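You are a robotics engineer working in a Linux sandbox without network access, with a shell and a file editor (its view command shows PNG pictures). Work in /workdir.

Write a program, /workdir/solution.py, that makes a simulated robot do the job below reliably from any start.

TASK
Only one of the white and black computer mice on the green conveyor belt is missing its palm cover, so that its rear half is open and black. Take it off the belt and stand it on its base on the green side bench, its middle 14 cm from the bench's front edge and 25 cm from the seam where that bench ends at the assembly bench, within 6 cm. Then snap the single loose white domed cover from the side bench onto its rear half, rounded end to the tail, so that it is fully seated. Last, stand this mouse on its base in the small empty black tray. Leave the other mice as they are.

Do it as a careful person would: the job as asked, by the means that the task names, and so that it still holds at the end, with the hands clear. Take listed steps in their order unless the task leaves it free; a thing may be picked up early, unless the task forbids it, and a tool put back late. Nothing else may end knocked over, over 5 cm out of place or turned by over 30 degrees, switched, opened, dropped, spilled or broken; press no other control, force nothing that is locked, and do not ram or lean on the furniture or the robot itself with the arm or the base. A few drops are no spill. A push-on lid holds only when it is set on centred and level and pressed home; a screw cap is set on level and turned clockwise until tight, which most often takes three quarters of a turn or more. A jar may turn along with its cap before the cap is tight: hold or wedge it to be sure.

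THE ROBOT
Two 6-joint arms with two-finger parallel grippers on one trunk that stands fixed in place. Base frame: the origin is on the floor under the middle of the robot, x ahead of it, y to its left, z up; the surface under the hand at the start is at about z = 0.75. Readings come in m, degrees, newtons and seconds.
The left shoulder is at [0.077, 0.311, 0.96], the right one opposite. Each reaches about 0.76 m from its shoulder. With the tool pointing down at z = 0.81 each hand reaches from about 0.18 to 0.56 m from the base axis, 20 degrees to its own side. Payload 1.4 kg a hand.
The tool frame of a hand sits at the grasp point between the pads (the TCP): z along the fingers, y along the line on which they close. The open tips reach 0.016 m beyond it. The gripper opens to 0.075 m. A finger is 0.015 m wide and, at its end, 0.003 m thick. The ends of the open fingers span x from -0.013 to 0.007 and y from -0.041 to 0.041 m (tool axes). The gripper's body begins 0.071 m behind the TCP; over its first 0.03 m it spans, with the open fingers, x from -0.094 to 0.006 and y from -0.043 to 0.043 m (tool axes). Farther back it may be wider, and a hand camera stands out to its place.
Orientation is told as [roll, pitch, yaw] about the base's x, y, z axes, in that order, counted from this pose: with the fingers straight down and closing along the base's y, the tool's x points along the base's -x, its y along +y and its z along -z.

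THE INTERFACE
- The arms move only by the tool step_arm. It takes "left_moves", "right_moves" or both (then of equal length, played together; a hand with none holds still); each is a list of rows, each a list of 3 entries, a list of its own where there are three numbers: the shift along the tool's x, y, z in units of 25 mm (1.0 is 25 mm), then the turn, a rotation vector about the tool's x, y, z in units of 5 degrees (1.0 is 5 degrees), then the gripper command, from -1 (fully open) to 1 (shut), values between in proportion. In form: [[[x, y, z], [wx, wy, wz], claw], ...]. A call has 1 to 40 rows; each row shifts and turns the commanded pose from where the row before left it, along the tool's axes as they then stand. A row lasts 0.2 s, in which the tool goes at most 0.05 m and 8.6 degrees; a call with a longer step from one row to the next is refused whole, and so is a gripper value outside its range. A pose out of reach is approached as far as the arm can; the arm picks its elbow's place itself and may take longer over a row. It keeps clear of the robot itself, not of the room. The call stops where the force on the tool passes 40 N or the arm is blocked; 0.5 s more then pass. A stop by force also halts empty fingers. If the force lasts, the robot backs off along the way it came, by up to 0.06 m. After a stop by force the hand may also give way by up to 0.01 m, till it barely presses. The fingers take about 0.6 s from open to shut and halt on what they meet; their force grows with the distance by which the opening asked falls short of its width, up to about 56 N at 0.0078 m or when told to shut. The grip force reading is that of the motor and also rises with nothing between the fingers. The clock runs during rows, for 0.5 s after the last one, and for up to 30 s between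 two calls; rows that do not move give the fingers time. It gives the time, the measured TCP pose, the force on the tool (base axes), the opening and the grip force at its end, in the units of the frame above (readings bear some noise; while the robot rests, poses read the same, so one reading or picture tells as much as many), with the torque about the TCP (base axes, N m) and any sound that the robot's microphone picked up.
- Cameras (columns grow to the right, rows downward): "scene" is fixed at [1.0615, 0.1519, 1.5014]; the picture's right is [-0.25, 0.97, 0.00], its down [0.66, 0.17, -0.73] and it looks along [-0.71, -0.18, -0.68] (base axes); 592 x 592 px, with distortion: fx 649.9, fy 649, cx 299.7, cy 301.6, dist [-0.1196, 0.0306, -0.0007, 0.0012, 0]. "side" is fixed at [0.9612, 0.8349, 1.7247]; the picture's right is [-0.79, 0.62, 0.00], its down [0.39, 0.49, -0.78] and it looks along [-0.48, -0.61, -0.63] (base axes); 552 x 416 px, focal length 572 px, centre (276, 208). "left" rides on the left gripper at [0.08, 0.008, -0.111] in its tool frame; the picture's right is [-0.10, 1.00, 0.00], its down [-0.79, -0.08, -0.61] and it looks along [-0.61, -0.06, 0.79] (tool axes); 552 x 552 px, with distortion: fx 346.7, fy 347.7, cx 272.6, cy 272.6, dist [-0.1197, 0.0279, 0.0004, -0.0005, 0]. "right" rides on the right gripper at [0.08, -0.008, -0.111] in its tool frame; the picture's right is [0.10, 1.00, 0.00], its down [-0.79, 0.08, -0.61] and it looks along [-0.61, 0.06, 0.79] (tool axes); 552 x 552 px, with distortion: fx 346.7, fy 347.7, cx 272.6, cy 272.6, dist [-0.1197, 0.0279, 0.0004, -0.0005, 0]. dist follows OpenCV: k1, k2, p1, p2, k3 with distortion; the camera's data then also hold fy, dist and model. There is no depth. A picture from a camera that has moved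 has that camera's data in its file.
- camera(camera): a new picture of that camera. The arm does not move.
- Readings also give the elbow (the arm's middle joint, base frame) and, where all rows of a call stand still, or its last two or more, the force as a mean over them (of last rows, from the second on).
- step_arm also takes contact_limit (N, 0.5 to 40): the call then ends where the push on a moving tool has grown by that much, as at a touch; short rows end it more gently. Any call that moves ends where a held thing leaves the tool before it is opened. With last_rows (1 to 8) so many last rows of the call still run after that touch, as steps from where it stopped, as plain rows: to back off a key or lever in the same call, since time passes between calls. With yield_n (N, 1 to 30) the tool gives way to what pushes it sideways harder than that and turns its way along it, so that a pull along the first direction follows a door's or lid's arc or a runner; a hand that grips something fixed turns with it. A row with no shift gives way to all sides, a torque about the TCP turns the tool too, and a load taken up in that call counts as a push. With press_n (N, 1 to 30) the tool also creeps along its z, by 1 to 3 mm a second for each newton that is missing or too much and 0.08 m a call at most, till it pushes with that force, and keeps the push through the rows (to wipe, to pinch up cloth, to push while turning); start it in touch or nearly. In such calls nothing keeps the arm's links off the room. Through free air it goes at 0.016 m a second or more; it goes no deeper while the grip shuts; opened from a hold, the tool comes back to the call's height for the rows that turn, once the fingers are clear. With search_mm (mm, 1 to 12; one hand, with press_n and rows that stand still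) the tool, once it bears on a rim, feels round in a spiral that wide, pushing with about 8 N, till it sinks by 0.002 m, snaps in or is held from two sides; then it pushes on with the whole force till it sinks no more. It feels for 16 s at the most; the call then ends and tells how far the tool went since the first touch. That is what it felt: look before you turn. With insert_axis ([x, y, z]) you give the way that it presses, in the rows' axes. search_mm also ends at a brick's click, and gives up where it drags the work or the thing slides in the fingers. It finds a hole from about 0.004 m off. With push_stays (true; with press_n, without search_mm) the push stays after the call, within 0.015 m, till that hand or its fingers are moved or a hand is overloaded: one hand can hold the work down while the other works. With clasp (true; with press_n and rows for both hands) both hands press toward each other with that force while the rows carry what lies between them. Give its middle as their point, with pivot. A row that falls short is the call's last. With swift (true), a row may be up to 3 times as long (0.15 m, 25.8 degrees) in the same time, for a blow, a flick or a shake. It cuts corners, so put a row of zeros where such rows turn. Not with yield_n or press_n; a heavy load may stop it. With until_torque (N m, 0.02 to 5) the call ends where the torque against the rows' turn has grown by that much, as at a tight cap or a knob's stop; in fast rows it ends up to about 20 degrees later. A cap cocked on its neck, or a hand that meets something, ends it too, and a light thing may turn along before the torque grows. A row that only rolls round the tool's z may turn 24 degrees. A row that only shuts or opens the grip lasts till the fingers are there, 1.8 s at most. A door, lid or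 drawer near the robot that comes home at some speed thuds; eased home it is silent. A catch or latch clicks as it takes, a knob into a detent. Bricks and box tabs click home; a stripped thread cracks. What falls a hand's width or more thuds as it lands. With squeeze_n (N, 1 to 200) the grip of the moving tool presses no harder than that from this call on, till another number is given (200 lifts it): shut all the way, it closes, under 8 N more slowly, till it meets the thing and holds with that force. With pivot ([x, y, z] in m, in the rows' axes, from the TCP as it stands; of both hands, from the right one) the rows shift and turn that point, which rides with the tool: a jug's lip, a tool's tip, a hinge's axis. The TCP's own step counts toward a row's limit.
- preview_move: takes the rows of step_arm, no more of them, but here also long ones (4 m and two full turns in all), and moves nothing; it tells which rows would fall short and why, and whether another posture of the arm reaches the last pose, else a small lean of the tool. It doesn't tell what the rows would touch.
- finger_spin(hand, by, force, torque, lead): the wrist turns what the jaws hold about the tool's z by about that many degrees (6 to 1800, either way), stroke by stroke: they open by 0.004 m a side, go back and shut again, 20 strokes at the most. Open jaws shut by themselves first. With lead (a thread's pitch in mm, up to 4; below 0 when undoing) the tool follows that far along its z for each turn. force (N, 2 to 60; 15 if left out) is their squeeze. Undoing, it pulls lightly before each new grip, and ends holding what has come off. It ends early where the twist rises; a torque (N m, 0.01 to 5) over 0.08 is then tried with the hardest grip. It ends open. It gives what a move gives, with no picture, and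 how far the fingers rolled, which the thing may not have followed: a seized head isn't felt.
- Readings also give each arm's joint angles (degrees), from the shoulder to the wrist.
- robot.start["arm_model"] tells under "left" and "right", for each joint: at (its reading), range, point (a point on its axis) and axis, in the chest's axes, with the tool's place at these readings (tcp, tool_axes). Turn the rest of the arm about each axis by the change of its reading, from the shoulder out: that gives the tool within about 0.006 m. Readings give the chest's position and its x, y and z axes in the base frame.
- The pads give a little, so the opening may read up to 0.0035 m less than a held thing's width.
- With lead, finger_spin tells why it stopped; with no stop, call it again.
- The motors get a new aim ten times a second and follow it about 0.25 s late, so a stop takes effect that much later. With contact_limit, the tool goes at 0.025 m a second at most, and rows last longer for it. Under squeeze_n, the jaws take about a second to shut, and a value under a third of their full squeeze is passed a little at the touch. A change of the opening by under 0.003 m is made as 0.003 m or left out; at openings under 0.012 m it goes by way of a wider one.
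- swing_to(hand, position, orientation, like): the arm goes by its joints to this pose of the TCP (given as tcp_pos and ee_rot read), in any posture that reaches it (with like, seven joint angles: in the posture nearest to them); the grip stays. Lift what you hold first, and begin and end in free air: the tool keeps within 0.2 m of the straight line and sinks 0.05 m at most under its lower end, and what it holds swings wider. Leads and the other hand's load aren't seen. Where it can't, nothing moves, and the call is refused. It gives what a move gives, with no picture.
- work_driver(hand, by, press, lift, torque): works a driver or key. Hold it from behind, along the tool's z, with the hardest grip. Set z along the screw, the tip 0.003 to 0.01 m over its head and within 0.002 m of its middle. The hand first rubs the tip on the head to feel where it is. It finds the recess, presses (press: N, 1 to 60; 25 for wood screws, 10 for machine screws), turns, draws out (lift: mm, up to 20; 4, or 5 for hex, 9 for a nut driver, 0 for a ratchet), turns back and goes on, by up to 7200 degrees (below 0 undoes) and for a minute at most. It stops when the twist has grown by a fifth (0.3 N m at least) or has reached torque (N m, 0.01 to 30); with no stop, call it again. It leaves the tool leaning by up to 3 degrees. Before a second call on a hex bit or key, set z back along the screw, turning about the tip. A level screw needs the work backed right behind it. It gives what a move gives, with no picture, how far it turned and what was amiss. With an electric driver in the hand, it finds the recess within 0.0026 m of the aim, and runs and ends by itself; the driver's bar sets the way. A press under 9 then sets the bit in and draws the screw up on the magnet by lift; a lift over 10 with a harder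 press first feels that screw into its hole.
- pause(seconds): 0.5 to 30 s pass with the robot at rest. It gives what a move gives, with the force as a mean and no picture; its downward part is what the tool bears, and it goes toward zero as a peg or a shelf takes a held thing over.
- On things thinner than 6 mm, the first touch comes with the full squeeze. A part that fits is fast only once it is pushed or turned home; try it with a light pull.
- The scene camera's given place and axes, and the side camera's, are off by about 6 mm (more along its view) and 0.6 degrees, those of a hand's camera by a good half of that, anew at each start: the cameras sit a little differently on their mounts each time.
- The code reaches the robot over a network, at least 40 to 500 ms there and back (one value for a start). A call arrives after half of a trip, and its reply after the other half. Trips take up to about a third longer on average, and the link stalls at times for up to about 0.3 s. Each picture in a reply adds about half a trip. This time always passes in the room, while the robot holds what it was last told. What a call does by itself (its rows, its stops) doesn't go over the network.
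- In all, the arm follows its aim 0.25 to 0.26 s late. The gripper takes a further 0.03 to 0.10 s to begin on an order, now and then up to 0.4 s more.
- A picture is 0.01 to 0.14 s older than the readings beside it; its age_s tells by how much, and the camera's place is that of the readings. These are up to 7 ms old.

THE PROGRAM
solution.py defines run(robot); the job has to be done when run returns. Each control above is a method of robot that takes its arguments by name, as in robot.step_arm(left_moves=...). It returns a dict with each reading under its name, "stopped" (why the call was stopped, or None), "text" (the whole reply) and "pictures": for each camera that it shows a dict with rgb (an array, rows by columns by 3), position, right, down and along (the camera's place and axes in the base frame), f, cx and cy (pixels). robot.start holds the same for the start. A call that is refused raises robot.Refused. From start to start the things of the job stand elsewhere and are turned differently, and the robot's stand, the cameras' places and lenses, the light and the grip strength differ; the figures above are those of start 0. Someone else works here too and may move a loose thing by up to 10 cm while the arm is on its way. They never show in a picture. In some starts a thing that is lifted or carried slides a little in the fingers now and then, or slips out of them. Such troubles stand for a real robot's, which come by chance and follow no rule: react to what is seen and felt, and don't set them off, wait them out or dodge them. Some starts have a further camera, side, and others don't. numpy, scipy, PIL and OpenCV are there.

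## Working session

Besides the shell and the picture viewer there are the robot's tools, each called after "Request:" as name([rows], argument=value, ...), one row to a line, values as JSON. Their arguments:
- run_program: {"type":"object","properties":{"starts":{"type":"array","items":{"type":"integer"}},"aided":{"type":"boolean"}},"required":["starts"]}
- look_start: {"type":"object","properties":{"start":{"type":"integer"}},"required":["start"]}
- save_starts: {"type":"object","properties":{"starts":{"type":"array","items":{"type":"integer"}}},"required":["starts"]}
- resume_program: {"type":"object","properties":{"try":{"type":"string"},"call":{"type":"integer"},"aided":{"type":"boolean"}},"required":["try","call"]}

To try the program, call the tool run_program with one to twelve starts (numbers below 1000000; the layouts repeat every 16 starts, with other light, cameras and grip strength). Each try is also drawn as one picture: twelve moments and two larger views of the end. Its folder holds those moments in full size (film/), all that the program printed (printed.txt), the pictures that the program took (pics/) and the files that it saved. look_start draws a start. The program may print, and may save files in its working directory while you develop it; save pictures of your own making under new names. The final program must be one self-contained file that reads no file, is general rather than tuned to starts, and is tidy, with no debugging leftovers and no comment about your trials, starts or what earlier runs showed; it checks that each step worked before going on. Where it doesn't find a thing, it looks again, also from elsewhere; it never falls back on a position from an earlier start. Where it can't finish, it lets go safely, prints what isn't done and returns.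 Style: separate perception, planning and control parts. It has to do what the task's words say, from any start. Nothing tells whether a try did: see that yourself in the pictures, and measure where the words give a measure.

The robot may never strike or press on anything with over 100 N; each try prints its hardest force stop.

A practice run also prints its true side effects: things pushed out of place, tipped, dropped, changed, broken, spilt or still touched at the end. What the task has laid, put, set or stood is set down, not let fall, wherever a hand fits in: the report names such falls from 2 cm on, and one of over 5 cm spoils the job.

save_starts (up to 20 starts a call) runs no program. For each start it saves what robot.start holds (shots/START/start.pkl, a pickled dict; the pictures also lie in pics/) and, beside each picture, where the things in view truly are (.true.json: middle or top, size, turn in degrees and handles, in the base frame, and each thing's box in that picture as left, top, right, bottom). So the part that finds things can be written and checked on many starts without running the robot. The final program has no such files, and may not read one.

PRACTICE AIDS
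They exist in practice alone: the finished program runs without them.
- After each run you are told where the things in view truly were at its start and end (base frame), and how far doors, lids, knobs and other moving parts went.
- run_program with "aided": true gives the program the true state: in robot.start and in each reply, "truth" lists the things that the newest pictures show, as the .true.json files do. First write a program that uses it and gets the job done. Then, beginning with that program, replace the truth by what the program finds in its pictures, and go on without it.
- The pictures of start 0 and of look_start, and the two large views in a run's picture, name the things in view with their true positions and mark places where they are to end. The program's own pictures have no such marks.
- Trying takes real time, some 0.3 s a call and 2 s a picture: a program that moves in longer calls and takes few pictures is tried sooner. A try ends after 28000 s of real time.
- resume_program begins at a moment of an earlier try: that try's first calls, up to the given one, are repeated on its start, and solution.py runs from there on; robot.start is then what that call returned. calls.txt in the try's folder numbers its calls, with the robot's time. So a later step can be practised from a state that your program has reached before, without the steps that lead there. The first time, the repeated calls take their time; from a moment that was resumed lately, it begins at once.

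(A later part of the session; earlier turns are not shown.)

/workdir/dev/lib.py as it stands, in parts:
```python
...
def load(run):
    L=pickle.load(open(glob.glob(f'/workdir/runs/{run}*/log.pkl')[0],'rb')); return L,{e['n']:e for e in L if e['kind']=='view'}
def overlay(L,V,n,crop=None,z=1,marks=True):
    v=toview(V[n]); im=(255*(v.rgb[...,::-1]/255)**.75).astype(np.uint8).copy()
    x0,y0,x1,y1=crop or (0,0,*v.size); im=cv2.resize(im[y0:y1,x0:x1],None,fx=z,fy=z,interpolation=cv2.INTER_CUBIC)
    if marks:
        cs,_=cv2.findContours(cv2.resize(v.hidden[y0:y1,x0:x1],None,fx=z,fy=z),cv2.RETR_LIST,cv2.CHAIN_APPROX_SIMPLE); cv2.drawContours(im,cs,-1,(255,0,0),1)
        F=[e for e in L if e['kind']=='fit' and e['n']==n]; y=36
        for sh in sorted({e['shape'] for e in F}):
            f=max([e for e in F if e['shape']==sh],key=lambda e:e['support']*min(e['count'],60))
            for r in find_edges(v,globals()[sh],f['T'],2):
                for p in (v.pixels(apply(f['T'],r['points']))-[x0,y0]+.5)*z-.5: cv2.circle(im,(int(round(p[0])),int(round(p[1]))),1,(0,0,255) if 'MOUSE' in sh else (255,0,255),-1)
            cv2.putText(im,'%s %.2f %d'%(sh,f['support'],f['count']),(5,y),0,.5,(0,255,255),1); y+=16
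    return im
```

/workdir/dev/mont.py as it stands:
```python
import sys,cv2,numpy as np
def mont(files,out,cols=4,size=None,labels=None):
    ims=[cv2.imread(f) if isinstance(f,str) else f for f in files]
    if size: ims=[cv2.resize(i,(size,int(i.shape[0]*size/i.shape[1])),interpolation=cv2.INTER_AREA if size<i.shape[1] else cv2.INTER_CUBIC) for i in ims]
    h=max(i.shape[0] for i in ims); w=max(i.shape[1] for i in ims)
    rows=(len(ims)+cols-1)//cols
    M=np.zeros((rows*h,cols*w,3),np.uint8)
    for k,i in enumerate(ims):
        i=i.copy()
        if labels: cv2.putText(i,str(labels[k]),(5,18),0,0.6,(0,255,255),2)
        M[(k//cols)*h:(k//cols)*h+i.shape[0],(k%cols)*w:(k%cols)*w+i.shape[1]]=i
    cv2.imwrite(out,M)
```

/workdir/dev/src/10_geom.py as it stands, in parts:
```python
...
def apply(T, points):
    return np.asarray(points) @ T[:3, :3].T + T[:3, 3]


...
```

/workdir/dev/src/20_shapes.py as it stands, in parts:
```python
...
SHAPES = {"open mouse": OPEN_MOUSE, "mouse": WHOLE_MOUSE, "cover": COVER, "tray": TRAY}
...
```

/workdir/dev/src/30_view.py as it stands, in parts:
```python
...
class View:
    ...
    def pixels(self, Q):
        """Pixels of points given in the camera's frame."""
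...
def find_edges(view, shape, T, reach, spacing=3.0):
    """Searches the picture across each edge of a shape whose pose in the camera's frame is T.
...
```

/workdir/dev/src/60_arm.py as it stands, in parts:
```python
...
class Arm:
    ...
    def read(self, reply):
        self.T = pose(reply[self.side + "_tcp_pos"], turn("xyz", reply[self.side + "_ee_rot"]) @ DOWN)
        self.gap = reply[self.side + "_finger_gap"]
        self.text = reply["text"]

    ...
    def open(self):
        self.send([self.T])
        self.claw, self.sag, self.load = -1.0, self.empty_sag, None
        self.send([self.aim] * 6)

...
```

```bash
cd /workdir/dev; export OMP_NUM_THREADS=1; cat > show.py <<'E'
from lib import *
# usage: show.py run:n,n run:n ... [opts]
args=[a for a in sys.argv[1:] if ':' in a and '=' not in a]; opt=eval('dict(%s)'%''.join(a for a in sys.argv[1:] if '=' in a)); cols=opt.pop('cols',3); size=opt.pop('size',480); ims=[]; lab=[]
for a in args:
    run,ns=a.split(':'); L,V=load(run)
    for n in ns.split(','):
        n=max(k for k in V if k<=int(n)); ims.append(overlay(L,V,n,**opt)); lab.append('%s:%d'%(run.split('start')[-1],n))
mont(ims,'m1.png',cols,size,lab)
E
python - <<'E'
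p='/workdir/dev/lib.py'; s=open(p).read()
s=s.replace("glob.glob(f'/workdir/runs/{run}*/log.pkl')[0]","(glob.glob(f'/workdir/runs/{run}/log.pkl') or glob.glob(f'/workdir/runs/{run}*/log.pkl'))[0]")
s=s.replace("for r in find_edges(v,globals()[sh],f['T'],2):\n                for p in (v.pixels(apply(f['T'],r['points']))-[x0,y0]+.5)*z-.5: cv2.circle(im,(int(round(p[0])),int(round(p[1]))),1,(0,0,255) if 'MOUSE' in sh else (255,0,255),-1)",
"h=[e for e in L if e['kind'] in ('track','find') and e['n']==n and SHAPES[e['what']] is globals()[sh]]\n            if h: v.hidden=np.unpackbits(h[0]['hidden'])[:v.hidden.size].reshape(v.hidden.shape)\n            for r in find_edges(v,globals()[sh],f['T'],2,4):\n                u=v.pixels(apply(f['T'],r['points'])); ok=(r['strength']>.1)&(np.linalg.norm(u-r['found'],axis=1)<1)\n                for p,k in zip((u-[x0,y0]+.5)*z-.5,ok): cv2.circle(im,(int(round(p[0])),int(round(p[1]))),1,(0,255,0) if k else (0,0,255),-1)")
open(p,'w').write(s)
E
python show.py 017_start5:6,30,35 017_start6:26,37,149 017_start15:18,57,110
```

```text
(no output)
```

View /workdir/dev/m1.png

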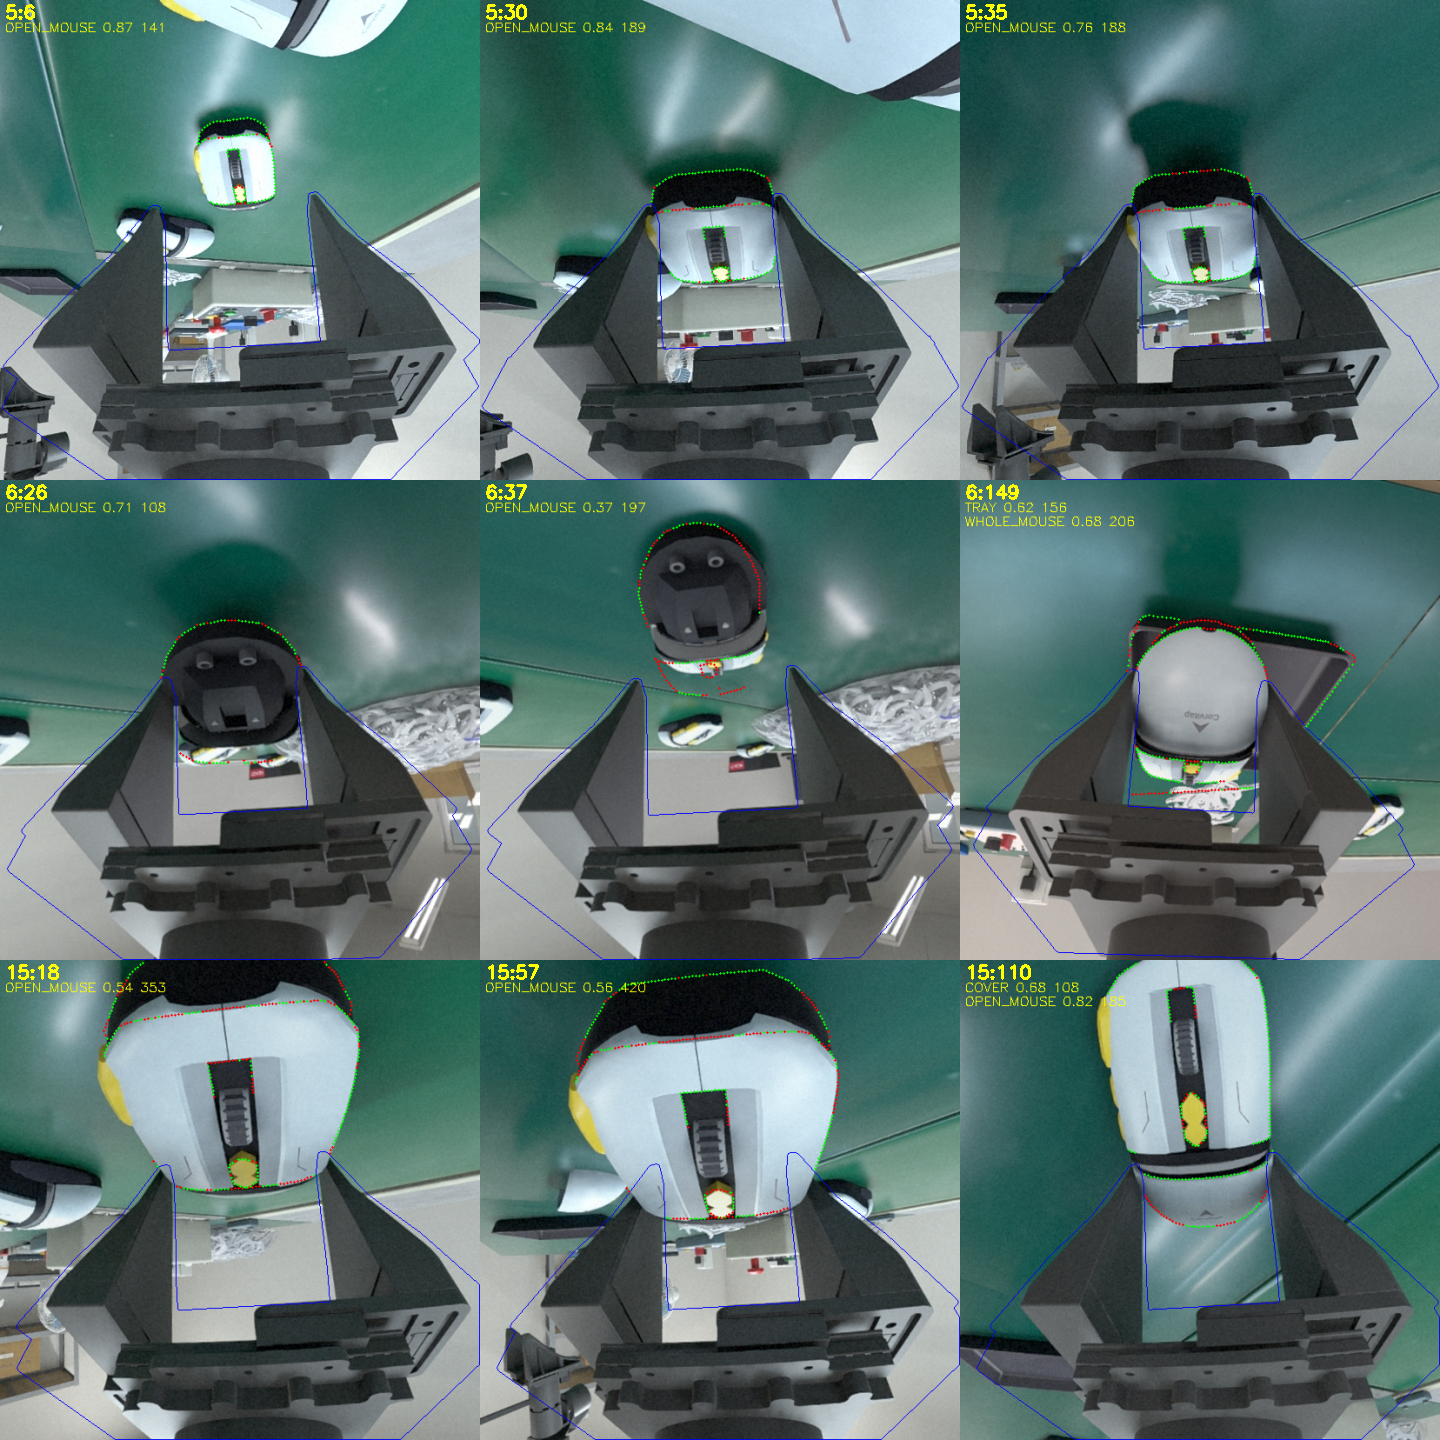

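```bash
cd /workdir/dev && wc -l src/* tail.py && cat src/00* src/10_geom* src/20_shapes* 2>/dev/null
```

```text
   79 src/10_geom.py
  115 src/20_shapes.py
  130 src/30_view.py
  156 src/31_fit.py
   41 src/32_locate.py
   53 src/33_bench.py
   60 src/40_kin.py
  185 src/41_plan.py
  147 src/60_arm.py
  316 src/70_job.py
   80 tail.py
 1362 total
import cv2
import numpy as np
from scipy import fft
from scipy.interpolate import PchipInterpolator
from scipy.spatial import ConvexHull
from scipy.spatial.transform import Rotation

MM = 0.001
UP = np.array([0.0, 0.0, 1.0])
TABLE_HEIGHT = 0.75


# ======================================================================================
# Geometry: poses are 4 x 4 matrices, lengths are metres, angles are degrees
# ======================================================================================

def pose(position=(0, 0, 0), rotation=None):
    T = np.eye(4)
    T[:3, 3] = position
    if rotation is not None:
        T[:3, :3] = rotation
    return T


def turn(axes, angles):
    return Rotation.from_euler(axes, angles, degrees=True).as_matrix()


def rotvec(R):
    return Rotation.from_matrix(R[:3, :3]).as_rotvec(degrees=True)


def from_rotvec(v):
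    return Rotation.from_rotvec(v, degrees=True).as_matrix()


def inv(T):
    return pose(-T[:3, :3].T @ T[:3, 3], T[:3, :3].T)


def apply(T, points):
    return np.asarray(points) @ T[:3, :3].T + T[:3, 3]


def shifted(T, by):
    return pose(T[:3, 3] + by, T[:3, :3])


def unit(v):
    v = np.asarray(v, float)
    return v / np.maximum(np.linalg.norm(v, axis=-1, keepdims=True), 1e-12)


def wrap(angle):
    return (angle + 180.0) % 360.0 - 180.0


def yaw_of(T):
    return np.degrees(np.arctan2(T[1, 0], T[0, 0]))


def lean_of(T):
    return np.degrees(np.arccos(np.clip(T[2, 2], -1, 1)))


def flat_pose(x, y, z, yaw):
    return pose((x, y, z), turn("z", yaw))


def level(T):
    """The pose of a thing that stands on the table at the place and with the turn of T."""
    return flat_pose(T[0, 3], T[1, 3], TABLE_HEIGHT, yaw_of(T))


def gap_between(A, B):
    """Distance and angle between two poses."""
    return np.linalg.norm(A[:3, 3] - B[:3, 3]), np.linalg.norm(rotvec(inv(A) @ B))


# ======================================================================================
# Shapes: each thing is a few convex parts. Tables are in millimetres. A thing's frame
# lies on the ground under its middle, with z up and y towards the mouse's tail.
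# ======================================================================================

class Part:
    """A convex body.

    colour: the picture channel in which it stands out, or None if it only hides other parts;
    tone: how it looks from afar; behind: the parts that can hide its outline;
    open_end: the slice of its points that is a cut, not a face; rimmed: that cut is a visible edge.
    """

    def __init__(self, points, colour=None, tone=None, behind=(), open_end=None, rimmed=False):
        grid = np.asarray(points, float) * MM
        self.points = grid.reshape(-1, 3)
        self.coarse = self.points[::5] if len(self.points) > 200 else self.points
        self.colour, self.tone, self.behind = colour, tone, behind
        self.faces = ConvexHull(self.coarse).equations if tone else None
        self.open = np.zeros(len(self.points), bool)
        self.ring = self.inner = None
        if open_end is not None:
            index = np.arange(len(self.points)).reshape(grid.shape[:2])
            self.open[index[open_end]] = True
            if rimmed:
                self.ring, self.inner = index[open_end], index[1 if open_end == 0 else -2]

    def hides(self, points, eye):
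        """Which points this body hides from the eye."""
        depth = points @ self.faces[:, :3].T + self.faces[:, 3]
        slope = (eye - points) @ self.faces[:, :3].T
        crossing = -depth / np.where(slope == 0, 1e-12, slope)
        return np.where(slope < 0, crossing, 0.02).max(1) < np.where(slope > 0, crossing, 1).min(1)


def loft(sections, rings=24, around=33):
    """A dome through sections of: y, half width, lower edge, top, squareness."""
    table = np.array(sections, float)
    k = np.arange(len(table))
    y, w, low, top, n = PchipInterpolator(k, table)(np.linspace(0, k[-1], rings)).T[:, :, None]
    angle = np.linspace(0, np.pi, around)
    c, s = np.cos(angle), np.sin(angle)
    r = (abs(c) ** n + abs(s) ** n) ** (-1 / n)
    return np.stack([w * r * c, y + 0 * c, low + (top - low) * r * s], -1)


def mirrored(points):
    points = np.array(points, float)
    return np.stack([points, points * [-1, 1, 1]], 1)


def rounded_rectangle(half_x, half_y, radius, z):
    angle = np.radians(np.arange(0, 91, 30))
    corner = np.c_[half_x - radius + radius * np.cos(angle), half_y - radius + radius * np.sin(angle), z + 0 * angle]
    return np.concatenate([corner * [sx, sy, 1] for sx in (1, -1) for sy in (1, -1)])


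MOUSE_FRONT = {
    "base": Part(mirrored([
        [12.1, -61.3, 13.6], [20.0, -59.6, 13.6], [26.3, -54.9, 12.4], [30.5, -30.0, 15.4], [32.7, -10.2, 16.0],
        [32.5, 21.8, 14.1], [32.2, 34.2, 11.7], [27.7, 46.1, 10.6], [20.8, 55.1, 9.3], [13.1, 60.8, 8.5],
        [5.0, 63.4, 8.1], [13.9, -60.6, 0.4], [19.2, -58.1, 0.9], [25.5, -52.1, 1.3], [27.5, -37.1, 1.6],
        [30.3, 11.2, 2.0], [32.6, 20.5, 3.9], [31.8, 32.8, 2.8], [27.0, 44.5, 2.5], [20.5, 54.4, 2.0],
        [12.2, 61.1, 2.0], [2.9, 63.9, 2.7]]), "dark", "dark", ("shell", "strip", "arch", "hump", "cover")),
    "shell": Part(loft([
        [-62.5, 10.2, 18.2, 19.2, 2.4], [-58.9, 20.6, 15.6, 20.0, 3.2], [-56.4, 23.5, 15.8, 21.3, 3.5],
        [-50.0, 28.4, 17.4, 23.5, 3.2], [-24.4, 30.9, 22.4, 31.2, 3.0], [4.3, 31.0, 26.8, 37.2, 3.1]]),
        "white", "white", ("strip", "wheel"), -1, True),
    "slot": Part(mirrored([[4.5, -52.1, 21.9], [4.6, -41.9, 24.6]]), "slot", None, ("wheel",), -1),
    "speed": Part(mirrored([[1.1, -18.4, 33.0], [4.6, -14.0, 33.4], [4.4, -1.1, 36.2], [1.0, 1.7, 37.7]]),
                  "yellow", None, ("wheel",)),
    "strip": Part([[28, -56, 16], [26.4, -50, 22], [31, -47, 13], [32.5, -45, 21.5], [33.4, -19, 18.6],
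                   [30, -33.5, 26], [33.5, 3.6, 22], [31, 4, 28]]),
    "wheel": Part(mirrored([[3, -46.5, 25], [3, -41.6, 31.7], [3, -34.7, 34.3], [3, -28.6, 33.4], [3, -24.6, 30.5]])),
    "arch": Part(loft([[4.2, 31.5, 16, 38, 3.0], [12.7, 32.5, 16, 39.8, 2.6]], 2, 13), None, "dark"),
}
HUMP = Part(mirrored([[24, 14, 16], [12, 13, 33], [12, 30, 30], [12, 44, 23], [22, 40, 13], [13, 50, 12], [9, 55, 15]]),
            None, "dark")
DOME = loft([[13.3, 33.2, 15.9, 39.5, 2.5], [21.8, 33.6, 14.7, 39.2, 2.6], [33.1, 32.9, 13.0, 37.6, 2.5],
             [46.8, 28.0, 11.0, 31.8, 2.5], [56.7, 19.9, 9.6, 24.1, 2.6], [61.5, 12.8, 8.9, 17.9, 2.7],
             [64.2, 5.0, 8.5, 13.3, 2.6]])
SEAT = pose(np.array([0, 38.0, 12.3]) * MM, turn("x", -8.4))    # the seated cover in the mouse's frame

OPEN_MOUSE = dict(MOUSE_FRONT, hump=HUMP)
WHOLE_MOUSE = dict(MOUSE_FRONT, cover=Part(DOME, "white", "white", ("shell", "arch"), 0, True))
COVER = {"cover": Part(apply(inv(SEAT), DOME * MM) / MM, "white", "white", (), 0, True)}
TRAY = {"tray": Part(np.r_[rounded_rectangle(70, 80, 7, 20), rounded_rectangle(65, 75, 5, 0)], "dark", "plain")}
TRAY_FLOOR = 4 * MM

SHAPES = {"open mouse": OPEN_MOUSE, "mouse": WHOLE_MOUSE, "cover": COVER, "tray": TRAY}
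LOOKALIKE = {"open mouse": WHOLE_MOUSE, "mouse": OPEN_MOUSE}
# The room that a thing takes: half width, half length, corner radius, height, wall thickness
BLOCKS = {"open mouse": (33, 63, 24, 40, 99), "mouse": (33, 63, 24, 40, 99),
          "cover": (33, 26, 12, 31, 99), "tray": (70, 80, 7, 20, 7)}

FINGER_TIP = [[[6, 0, 16], [6, 2.7, 16], [-4.8, 0, 16], [-4.8, 2.7, 16]],
              [[6.4, 0, -12], [6.4, 7.4, -12], [-28, 0, -12], [-28, 3, -12]]]
FINGER_ROOT = [[6.5, 0, -20], [6.5, 11, -20], [-35, 0, -20], [7, 0, -68], [7, 30, -68], [7, 21, -42],
               [-80, 0, -68], [-80, 20, -68]]
PALM = [[x, y, z] for x in (-94, 7) for y in (-60, 60) for z in (-66, -80)]


class Thing:
    """A loose thing of some kind, and its pose T as last seen."""

    def __init__(self, kind, T=None):
        self.kind, self.T = kind, T


def fingers(points, gap):
    """Both fingers' points in the tool frame (mm) at this opening."""
    one = np.array(points, float) + [0, gap / MM / 2, 0]
    return one, one * [1, -1, 1]
```

```bash
cd /workdir/dev && cat src/30_view* src/31_fit* src/32_locate*
```

```text
# ======================================================================================
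# Perception: pictures, and the fit of a shape's edges to them
# ======================================================================================

class View:
    """One picture with its lens; `T` is the camera's pose as reported."""

    def __init__(self, picture):
        self.rgb = np.asarray(picture["rgb"], np.float32)
        axes = np.array([picture["right"], picture["down"], picture["along"]], float).T
        self.T = pose(picture["position"], Rotation.from_matrix(axes).as_matrix())
        self.focal = np.array([picture["f"], picture.get("fy") or picture["f"]], float)
        self.centre = np.array([picture["cx"], picture["cy"]], float)
        dist = picture.get("dist")
        self.dist = np.zeros(5) if dist is None else np.array(dist, float)
        self.size = np.array(self.rgb.shape[1::-1])
        self.hidden = np.zeros(self.rgb.shape[:2], np.uint8)
        r, g, b = cv2.split(cv2.GaussianBlur(self.rgb, (0, 0), 0.6))
        self.channels = {
            "white": np.minimum(r, b),
            "yellow": np.minimum(r, g) - b,
            "dark": -20 * np.sqrt(np.maximum(g - 0.8 * r, 0) + 4),
            "slot": -np.minimum(r, b),
        }

    def pixels(self, Q):
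        """Pixels of points given in the camera's frame."""
        n = Q[..., :2] / np.maximum(Q[..., 2:], 0.01)
        x, y = n[..., 0], n[..., 1]
        r2 = np.minimum(x * x + y * y, 2.0)
        k1, k2, p1, p2, k3 = self.dist
        s = 1 + r2 * (k1 + r2 * (k2 + r2 * k3))
        d = np.stack([x * s + 2 * p1 * x * y + p2 * (r2 + 2 * x * x),
                      y * s + p1 * (r2 + 2 * y * y) + 2 * p2 * x * y], -1)
        return d * self.focal + self.centre

    def rays(self, uv):
        """Directions, in the camera's frame, of the given pixels."""
        K = np.array([[self.focal[0], 0, self.centre[0]], [0, self.focal[1], self.centre[1]], [0, 0, 1]])
        n = cv2.undistortPoints(np.asarray(uv, float).reshape(-1, 1, 2), K, self.dist)[:, 0]
        return np.c_[n, np.ones(len(n))]

    def shows(self, uv, hidden=None):
        """Which pixels lie in the picture and are not hidden."""
        hidden = self.hidden if hidden is None else hidden
        ij = np.clip(np.round(uv), 0, self.size - 1).astype(int)
        return ((uv > 2) & (uv < self.size - 3)).all(-1) & (hidden[ij[..., 1], ij[..., 0]] == 0)

    def silhouette(self, Q, margin, mask=None):
        """Mask of the convex body with the points Q (camera's frame), grown by a margin in pixels."""
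        mask = np.zeros_like(self.hidden) if mask is None else mask
        hull = cv2.convexHull(np.round(np.clip(self.pixels(Q), -3000, 3000)).astype(np.int32))
        cv2.fillConvexPoly(mask, hull, 1)
        if margin:
            cv2.polylines(mask, [hull], True, 1, 2 * int(margin))
        return mask


def sample(image, uv):
    uv = np.asarray(uv, np.float32)
    return cv2.remap(image, uv[..., 0], uv[..., 1], cv2.INTER_LINEAR, borderMode=cv2.BORDER_REPLICATE)


def outline(view, part, T, spacing):
    """Points on a part's visible edges, each as two indices and a blend, with outward normals."""
    Q = apply(T, part.points)
    uv = view.pixels(Q)
    a = cv2.convexHull(uv.astype(np.float32), returnPoints=False)[:, 0]
    b = np.roll(a, -1)
    normal = unit((uv[b] - uv[a]) @ [[0, -1], [1, 0]])
    normal *= np.sign(np.sum(normal * (uv[a] - uv.mean(0)), 1))[:, None]
    keep = ~(part.open[a] & part.open[b])
    a, b, normal = a[keep], b[keep], normal[keep]
    if part.ring is not None:
        i, j, inner = part.ring[:-1], part.ring[1:], part.inner[:-1]
        surface = unit(np.cross(Q[j] - Q[i], Q[inner] - Q[i]))
        surface *= np.sign(np.sum(surface * (Q[i] - Q.mean(0)), 1))[:, None]
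        facing = np.sum(surface * unit(Q[i]), 1) < -0.12
        across = unit((uv[j] - uv[i]) @ [[0, -1], [1, 0]])
        across *= np.sign(np.sum(across * (uv[i] - uv[inner]), 1))[:, None]
        a, b, normal = np.r_[a, i[facing]], np.r_[b, j[facing]], np.r_[normal, across[facing]]
    length = np.minimum(np.linalg.norm(uv[b] - uv[a], axis=1), 600)
    ends = np.cumsum(length)
    along = np.arange(spacing / 2, ends[-1] if len(ends) else 0, spacing)
    k = np.searchsorted(ends, along)
    return a[k], b[k], 1 - (ends[k] - along) / length[k], normal[k]


def find_edges(view, shape, T, reach, spacing=3.0):
    """Searches the picture across each edge of a shape whose pose in the camera's frame is T.

    Returns one record for each part: where its edge points are, and where they were found.
    """
    steps = np.arange(-reach - 1.5, reach + 1.51, 0.5)
    records = []
    for name, part in shape.items():
        if part.colour is None:
            continue
        a, b, t, normal = outline(view, part, T, spacing)
        points = part.points[a] + t[:, None] * (part.points[b] - part.points[a])
        uv = view.pixels(apply(T, points))
        hidden = view.hidden.copy()
        for other in part.behind:
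            if other in shape:
                view.silhouette(apply(T, shape[other].points), 2, hidden)
        keep = view.shows(uv, hidden)
        for other in ("shell", "arch", "hump", "cover"):
            if other in shape and other != name and not (other == "shell" and name in ("slot", "speed")):
                keep &= ~shape[other].hides(points, inv(T)[:3, 3])
        if not keep.any():
            continue
        a, b, t, normal, points, uv = (v[keep] for v in (a, b, t, normal, points, uv))
        line = uv[:, None] + steps[None, :, None] * normal[:, None]
        side = normal[:, None, ::-1] * [1.0, -1.0]
        profile = sum(sample(view.channels[part.colour], line + s * side) for s in (-1, 0, 1)) / 3
        fall = profile[:, :-4] - profile[:, 4:]
        offsets = steps[2:-2]
        peak = (fall[:, 1:-1] >= fall[:, :-2]) & (fall[:, 1:-1] > fall[:, 2:])
        merit = np.sqrt(np.maximum(fall[:, 1:-1], 0)) * peak * np.exp(-0.5 * (offsets[1:-1] / reach) ** 2)
        k = merit.argmax(1) + 1
        rows = np.arange(len(k))
        before, top, after = fall[rows, k - 1], fall[rows, k], fall[rows, k + 1]
        offset = offsets[k] + 0.25 * (before - after) / np.minimum(before - 2 * top + after, -1e-6)
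        strength = np.clip((top - 6) / 24, 0, 1) * (merit.max(1) > 0)
        offset = np.where(strength > 0, offset, 0)
        records.append(dict(name=name, a=a, b=b, t=t, points=points, normal=normal,
                            found=uv + offset[:, None] * normal, strength=strength))
    return records


class Fit:
    """A thing's pose T in the camera's frame, and how well the picture bears it out."""

    def __init__(self, T, support, count):
        self.T, self.support, self.count = T, support, count

    def good(self, support=0.7):
        return self.count >= 25 and self.support >= support


def nudge(d):
    return pose(d[3:] * MM, from_rotvec(d[:3]))


def fit_shape(view, shape, T0, doubt, reaches=(9, 7, 5, 4, 3, 2, 2), spacing=3.0):
    """Moves a shape from T0 until its edges lie on the picture's.

    doubt: how far T0 may be off, about (degrees) and along (mm) the thing's axes.
    """
    d, prior = np.zeros(6), 1 / np.array(doubt, float) ** 2
    miss = strength = np.zeros(0)
    for reach in reaches:
        records = find_edges(view, shape, T0 @ nudge(d), reach, spacing)
        if not records:
            return Fit(T0, 0.0, 0)
        points, normal, found, strength = (np.concatenate([r[key] for r in records])
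                                           for key in ("points", "normal", "found", "strength"))

        def misses(step):
            return np.sum((view.pixels(apply(T0 @ nudge(step), points)) - found) * normal, 1)

        miss = misses(d)
        J = np.stack([(misses(d + 0.01 * e) - miss) / 0.01 for e in np.eye(6)], 1)
        for width in (reach / 2, reach / 3, reach / 4):
            w = strength / (1 + (miss / max(width, 0.5)) ** 2)
            step = -np.linalg.solve(J.T @ (J * w[:, None]) + np.diag(prior), J.T @ (w * miss) + prior * d)
            d, miss = d + step, miss + J @ step
    return Fit(T0 @ nudge(d), float(np.mean((strength > 0.1) & (abs(miss) < 1.0))), len(miss))


# ======================================================================================
# Perception: searching a picture for a thing that rests on the table
# ======================================================================================

def ramp(value, low, high):
    return np.clip((value - low) / (high - low), 0, 1)


def greenness(r, g):
    return ramp((g - r) / (g + r + 15), 0.08, 0.19)


TONES = {"white": 0, "dark": 1, "green": 2, "plain": 3}


def tone_map(view, scale):
    """How far each pixel of the shrunk picture is of each tone; 0.4 where it is hidden."""
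    size = tuple(np.round(view.size * scale).astype(int))
    r, g, b = cv2.split(cv2.GaussianBlur(view.rgb, (0, 0), 0.8))
    green = greenness(r, g)
    bright = ramp(r, 85, 135)
    tones = np.dstack([(1 - green) * bright, (1 - green) * (1 - bright), green, 1 - green])
    tones[view.hidden > 0] = 0.4
    return cv2.resize(tones, size, interpolation=cv2.INTER_AREA)


def scale_for(view, distance):
    """How much to shrink the picture, so that a pixel covers 2.6 mm at this distance."""
    return min(1.0, distance / view.focal[0] / (2.6 * MM))


def regions_of(view, shape, T, scale):
    """The (tone, mask) regions that a shape at T and the green around it fill, and the pixel of their corner."""
    parts = [(name, apply(T, p.coarse), p.tone) for name, p in shape.items() if p.tone]
    parts.sort(key=lambda part: (part[0] != "base", -np.linalg.norm(part[1].mean(0))))
    hulls = [(view.pixels(Q) + 0.5) * scale - 0.5 for _, Q, _ in parts]
    every = np.concatenate(hulls)
    corner = np.floor(every.min(0)).astype(int) - 5
    width, height = np.ceil(every.max(0)).astype(int) + 6 - corner
    if max(width, height) > 250:
        return [], corner
    label = np.zeros((height, width), np.uint8)
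    for k, hull in enumerate(hulls):
        cv2.fillConvexPoly(label, cv2.convexHull(np.round((hull - corner) * 8).astype(np.int32)), k + 1, 8, 3)
    regions = [("green", (cv2.dilate(label, np.ones((7, 7))) > 0) & (label == 0)),
               ("dark", np.isin(label, [k + 1 for k, part in enumerate(parts) if part[2] == "dark"]))]
    regions += [(part[2], label == k + 1) for k, part in enumerate(parts) if part[2] != "dark"]
    return [(TONES[tone], mask) for tone, mask in regions if mask.any()], corner


def resemblance(view, shape, T):
    """From 0 to 1, how well the tones in sight match a shape whose pose in the camera's frame is T."""
    scale = scale_for(view, np.linalg.norm(T[:3, 3]))
    tones = tone_map(view, scale)
    regions, corner = regions_of(view, shape, T, scale)
    scores = []
    for tone, mask in regions:
        uv = np.argwhere(mask)[:, ::-1] + corner
        uv = uv[view.shows((uv + 0.5) / scale - 0.5)]
        if len(uv) > 5:
            scores.append(tones[uv[:, 1], uv[:, 0], tone].mean())
    return float(np.mean(scores)) if len(scores) > 1 else 0.0


def correlate(window, regions):
    """The mean match of the regions at each shift within a window of the tone map."""
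    weights = np.zeros((*regions[0][1].shape, len(TONES)), np.float32)
    for tone, mask in regions:
        weights[mask, tone] = 1 / (mask.sum() * len(regions))
    used = sorted({tone for tone, _ in regions})
    size = [fft.next_fast_len(n, True) for n in window.shape[:2]]
    spectrum = fft.rfft2(window[..., used], size, (0, 1)) * fft.rfft2(weights[..., used], size, (0, 1)).conj()
    rows, columns, _ = np.subtract(window.shape, weights.shape) + 1
    return fft.irfft2(spectrum.sum(2), size)[:rows, :columns]


def search(view, shape, guess, radius, yaws):
    """Rough poses, on the plane of the guess and within a radius of it, that resemble the shape; best first."""
    to_camera = inv(view.T) @ guess
    camera = inv(to_camera)
    distance = np.linalg.norm(camera[:3, 3])
    scale, pad = scale_for(view, distance), 260
    tones = cv2.copyMakeBorder(tone_map(view, scale), pad, pad, pad, pad, cv2.BORDER_CONSTANT, value=(0.4,) * 4)
    needed = TONES["white" if any(p.tone == "white" for p in shape.values()) else "plain"]
    cell = float(np.clip(0.15 * distance, 0.05, 0.12))
    steps = cell * np.arange(-np.round(radius / cell), np.round(radius / cell) + 1)
    hits = []
    for spot in ((x, y, 0) for x in steps for y in steps if np.hypot(x, y) < radius + cell):
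        Q = apply(to_camera, spot)
        uv = view.pixels(Q)
        if Q[2] < 0.06 or (uv < -20).any() or (uv > view.size + 20).any():
            continue
        per_metre = view.focal[0] * scale / Q[2]
        slide, near = min(int(0.7 * cell * per_metre) + 1, 60), min(int((0.7 * cell + 0.04) * per_metre), 200)
        u, v = np.round(uv * scale).astype(int) + pad
        if (tones[v - near:v + near, u - near:u + near, needed] > 0.6).sum() < 15:
            continue
        for yaw in yaws:
            regions, corner = regions_of(view, shape, to_camera @ flat_pose(*spot, yaw), scale)
            if not regions:
                continue
            (u, v), (rows, columns) = corner + pad - slide, np.add(regions[0][1].shape, 2 * slide)
            window = tones[max(v, 0):v + rows, max(u, 0):u + columns]
            if window.shape[:2] != (rows, columns):
                continue
            _, score, _, at = cv2.minMaxLoc(correlate(window, regions))
            ray = camera[:3, :3] @ view.rays(uv + (np.array(at) - slide) / scale)[0]
            if score > 0.52 and ray[2] < -0.05:
                place = camera[:3, 3] - ray * camera[2, 3] / ray[2]
                if np.linalg.norm(place) < radius:
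                    hits.append((score, guess @ flat_pose(*place, yaw)))
    best = []
    for _, T in sorted(hits, key=lambda hit: -hit[0]):
        if all(np.linalg.norm(T[:3, 3] - other[:3, 3]) > 0.035 for other in best):
            best.append(T)
    return best


def find_all(view, kind, guess, radius, spread=180):
    """The poses (base frame) of the things of a kind within a radius and a turn of the guess; clearest first."""
    shape, to_camera = SHAPES[kind], inv(view.T)
    spread = min(spread, 90) if kind == "tray" else spread
    far = np.linalg.norm((to_camera @ guess)[:3, 3]) > 0.55
    settings = ((0.1, 0.1, 15, 10, 10, 0.1), (4, 3, 2, 2), 1.5) if far else ((4, 4, 8, 10, 10, 8),)
    found = []
    for T in search(view, shape, guess, radius, np.arange(-spread, spread + 1, 15))[:8]:
        fit = fit_shape(view, shape, to_camera @ T, *settings)
        own = resemblance(view, shape, fit.T) if fit.good(0.62) else 0.0
        if own > 0.7 and (kind not in LOOKALIKE or resemblance(view, LOOKALIKE[kind], fit.T) < own - 0.06):
            found.append((own + fit.support, view.T @ fit.T))
    best = []
    for _, T in sorted(found, key=lambda entry: -entry[0]):
        if all(gap_between(T, other)[0] > 0.04 for other in best):
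            best.append(T)
    return best


def track(view, kind, guess, held=False):
    """The pose (base frame) of a thing that is within some millimetres of the guess, or None.

    A held thing is taken to lie in the fingers as before, unless the picture clearly says otherwise.
    """
    shape, T = SHAPES[kind], inv(view.T) @ guess
    near = fit_shape(view, shape, T, (2, 2, 3, 4, 4, 4), (6, 4, 3, 2, 2))
    wide = fit_shape(view, shape, T, (3, 3, 6, 8, 8, 8), (20, 15, 11, 8, 6, 4, 3, 2, 2))
    fit = wide if wide.support > near.support + 0.03 else near
    if held:
        still = fit_shape(view, shape, T, (0.15, 0.15, 0.5, 0.2, 0.2, 0.2), (3, 2, 2))
        if still.good(max(0.35, fit.support - 0.15)):
            return view.T @ still.T
    return view.T @ fit.T if fit.good(0.55) else None


def mask_out(view, kind, T):
    """Marks what a thing at T (base frame) covers in the picture as hidden."""
    for part in SHAPES[kind].values():
        view.silhouette(apply(inv(view.T) @ T, part.points), 3, view.hidden)
```

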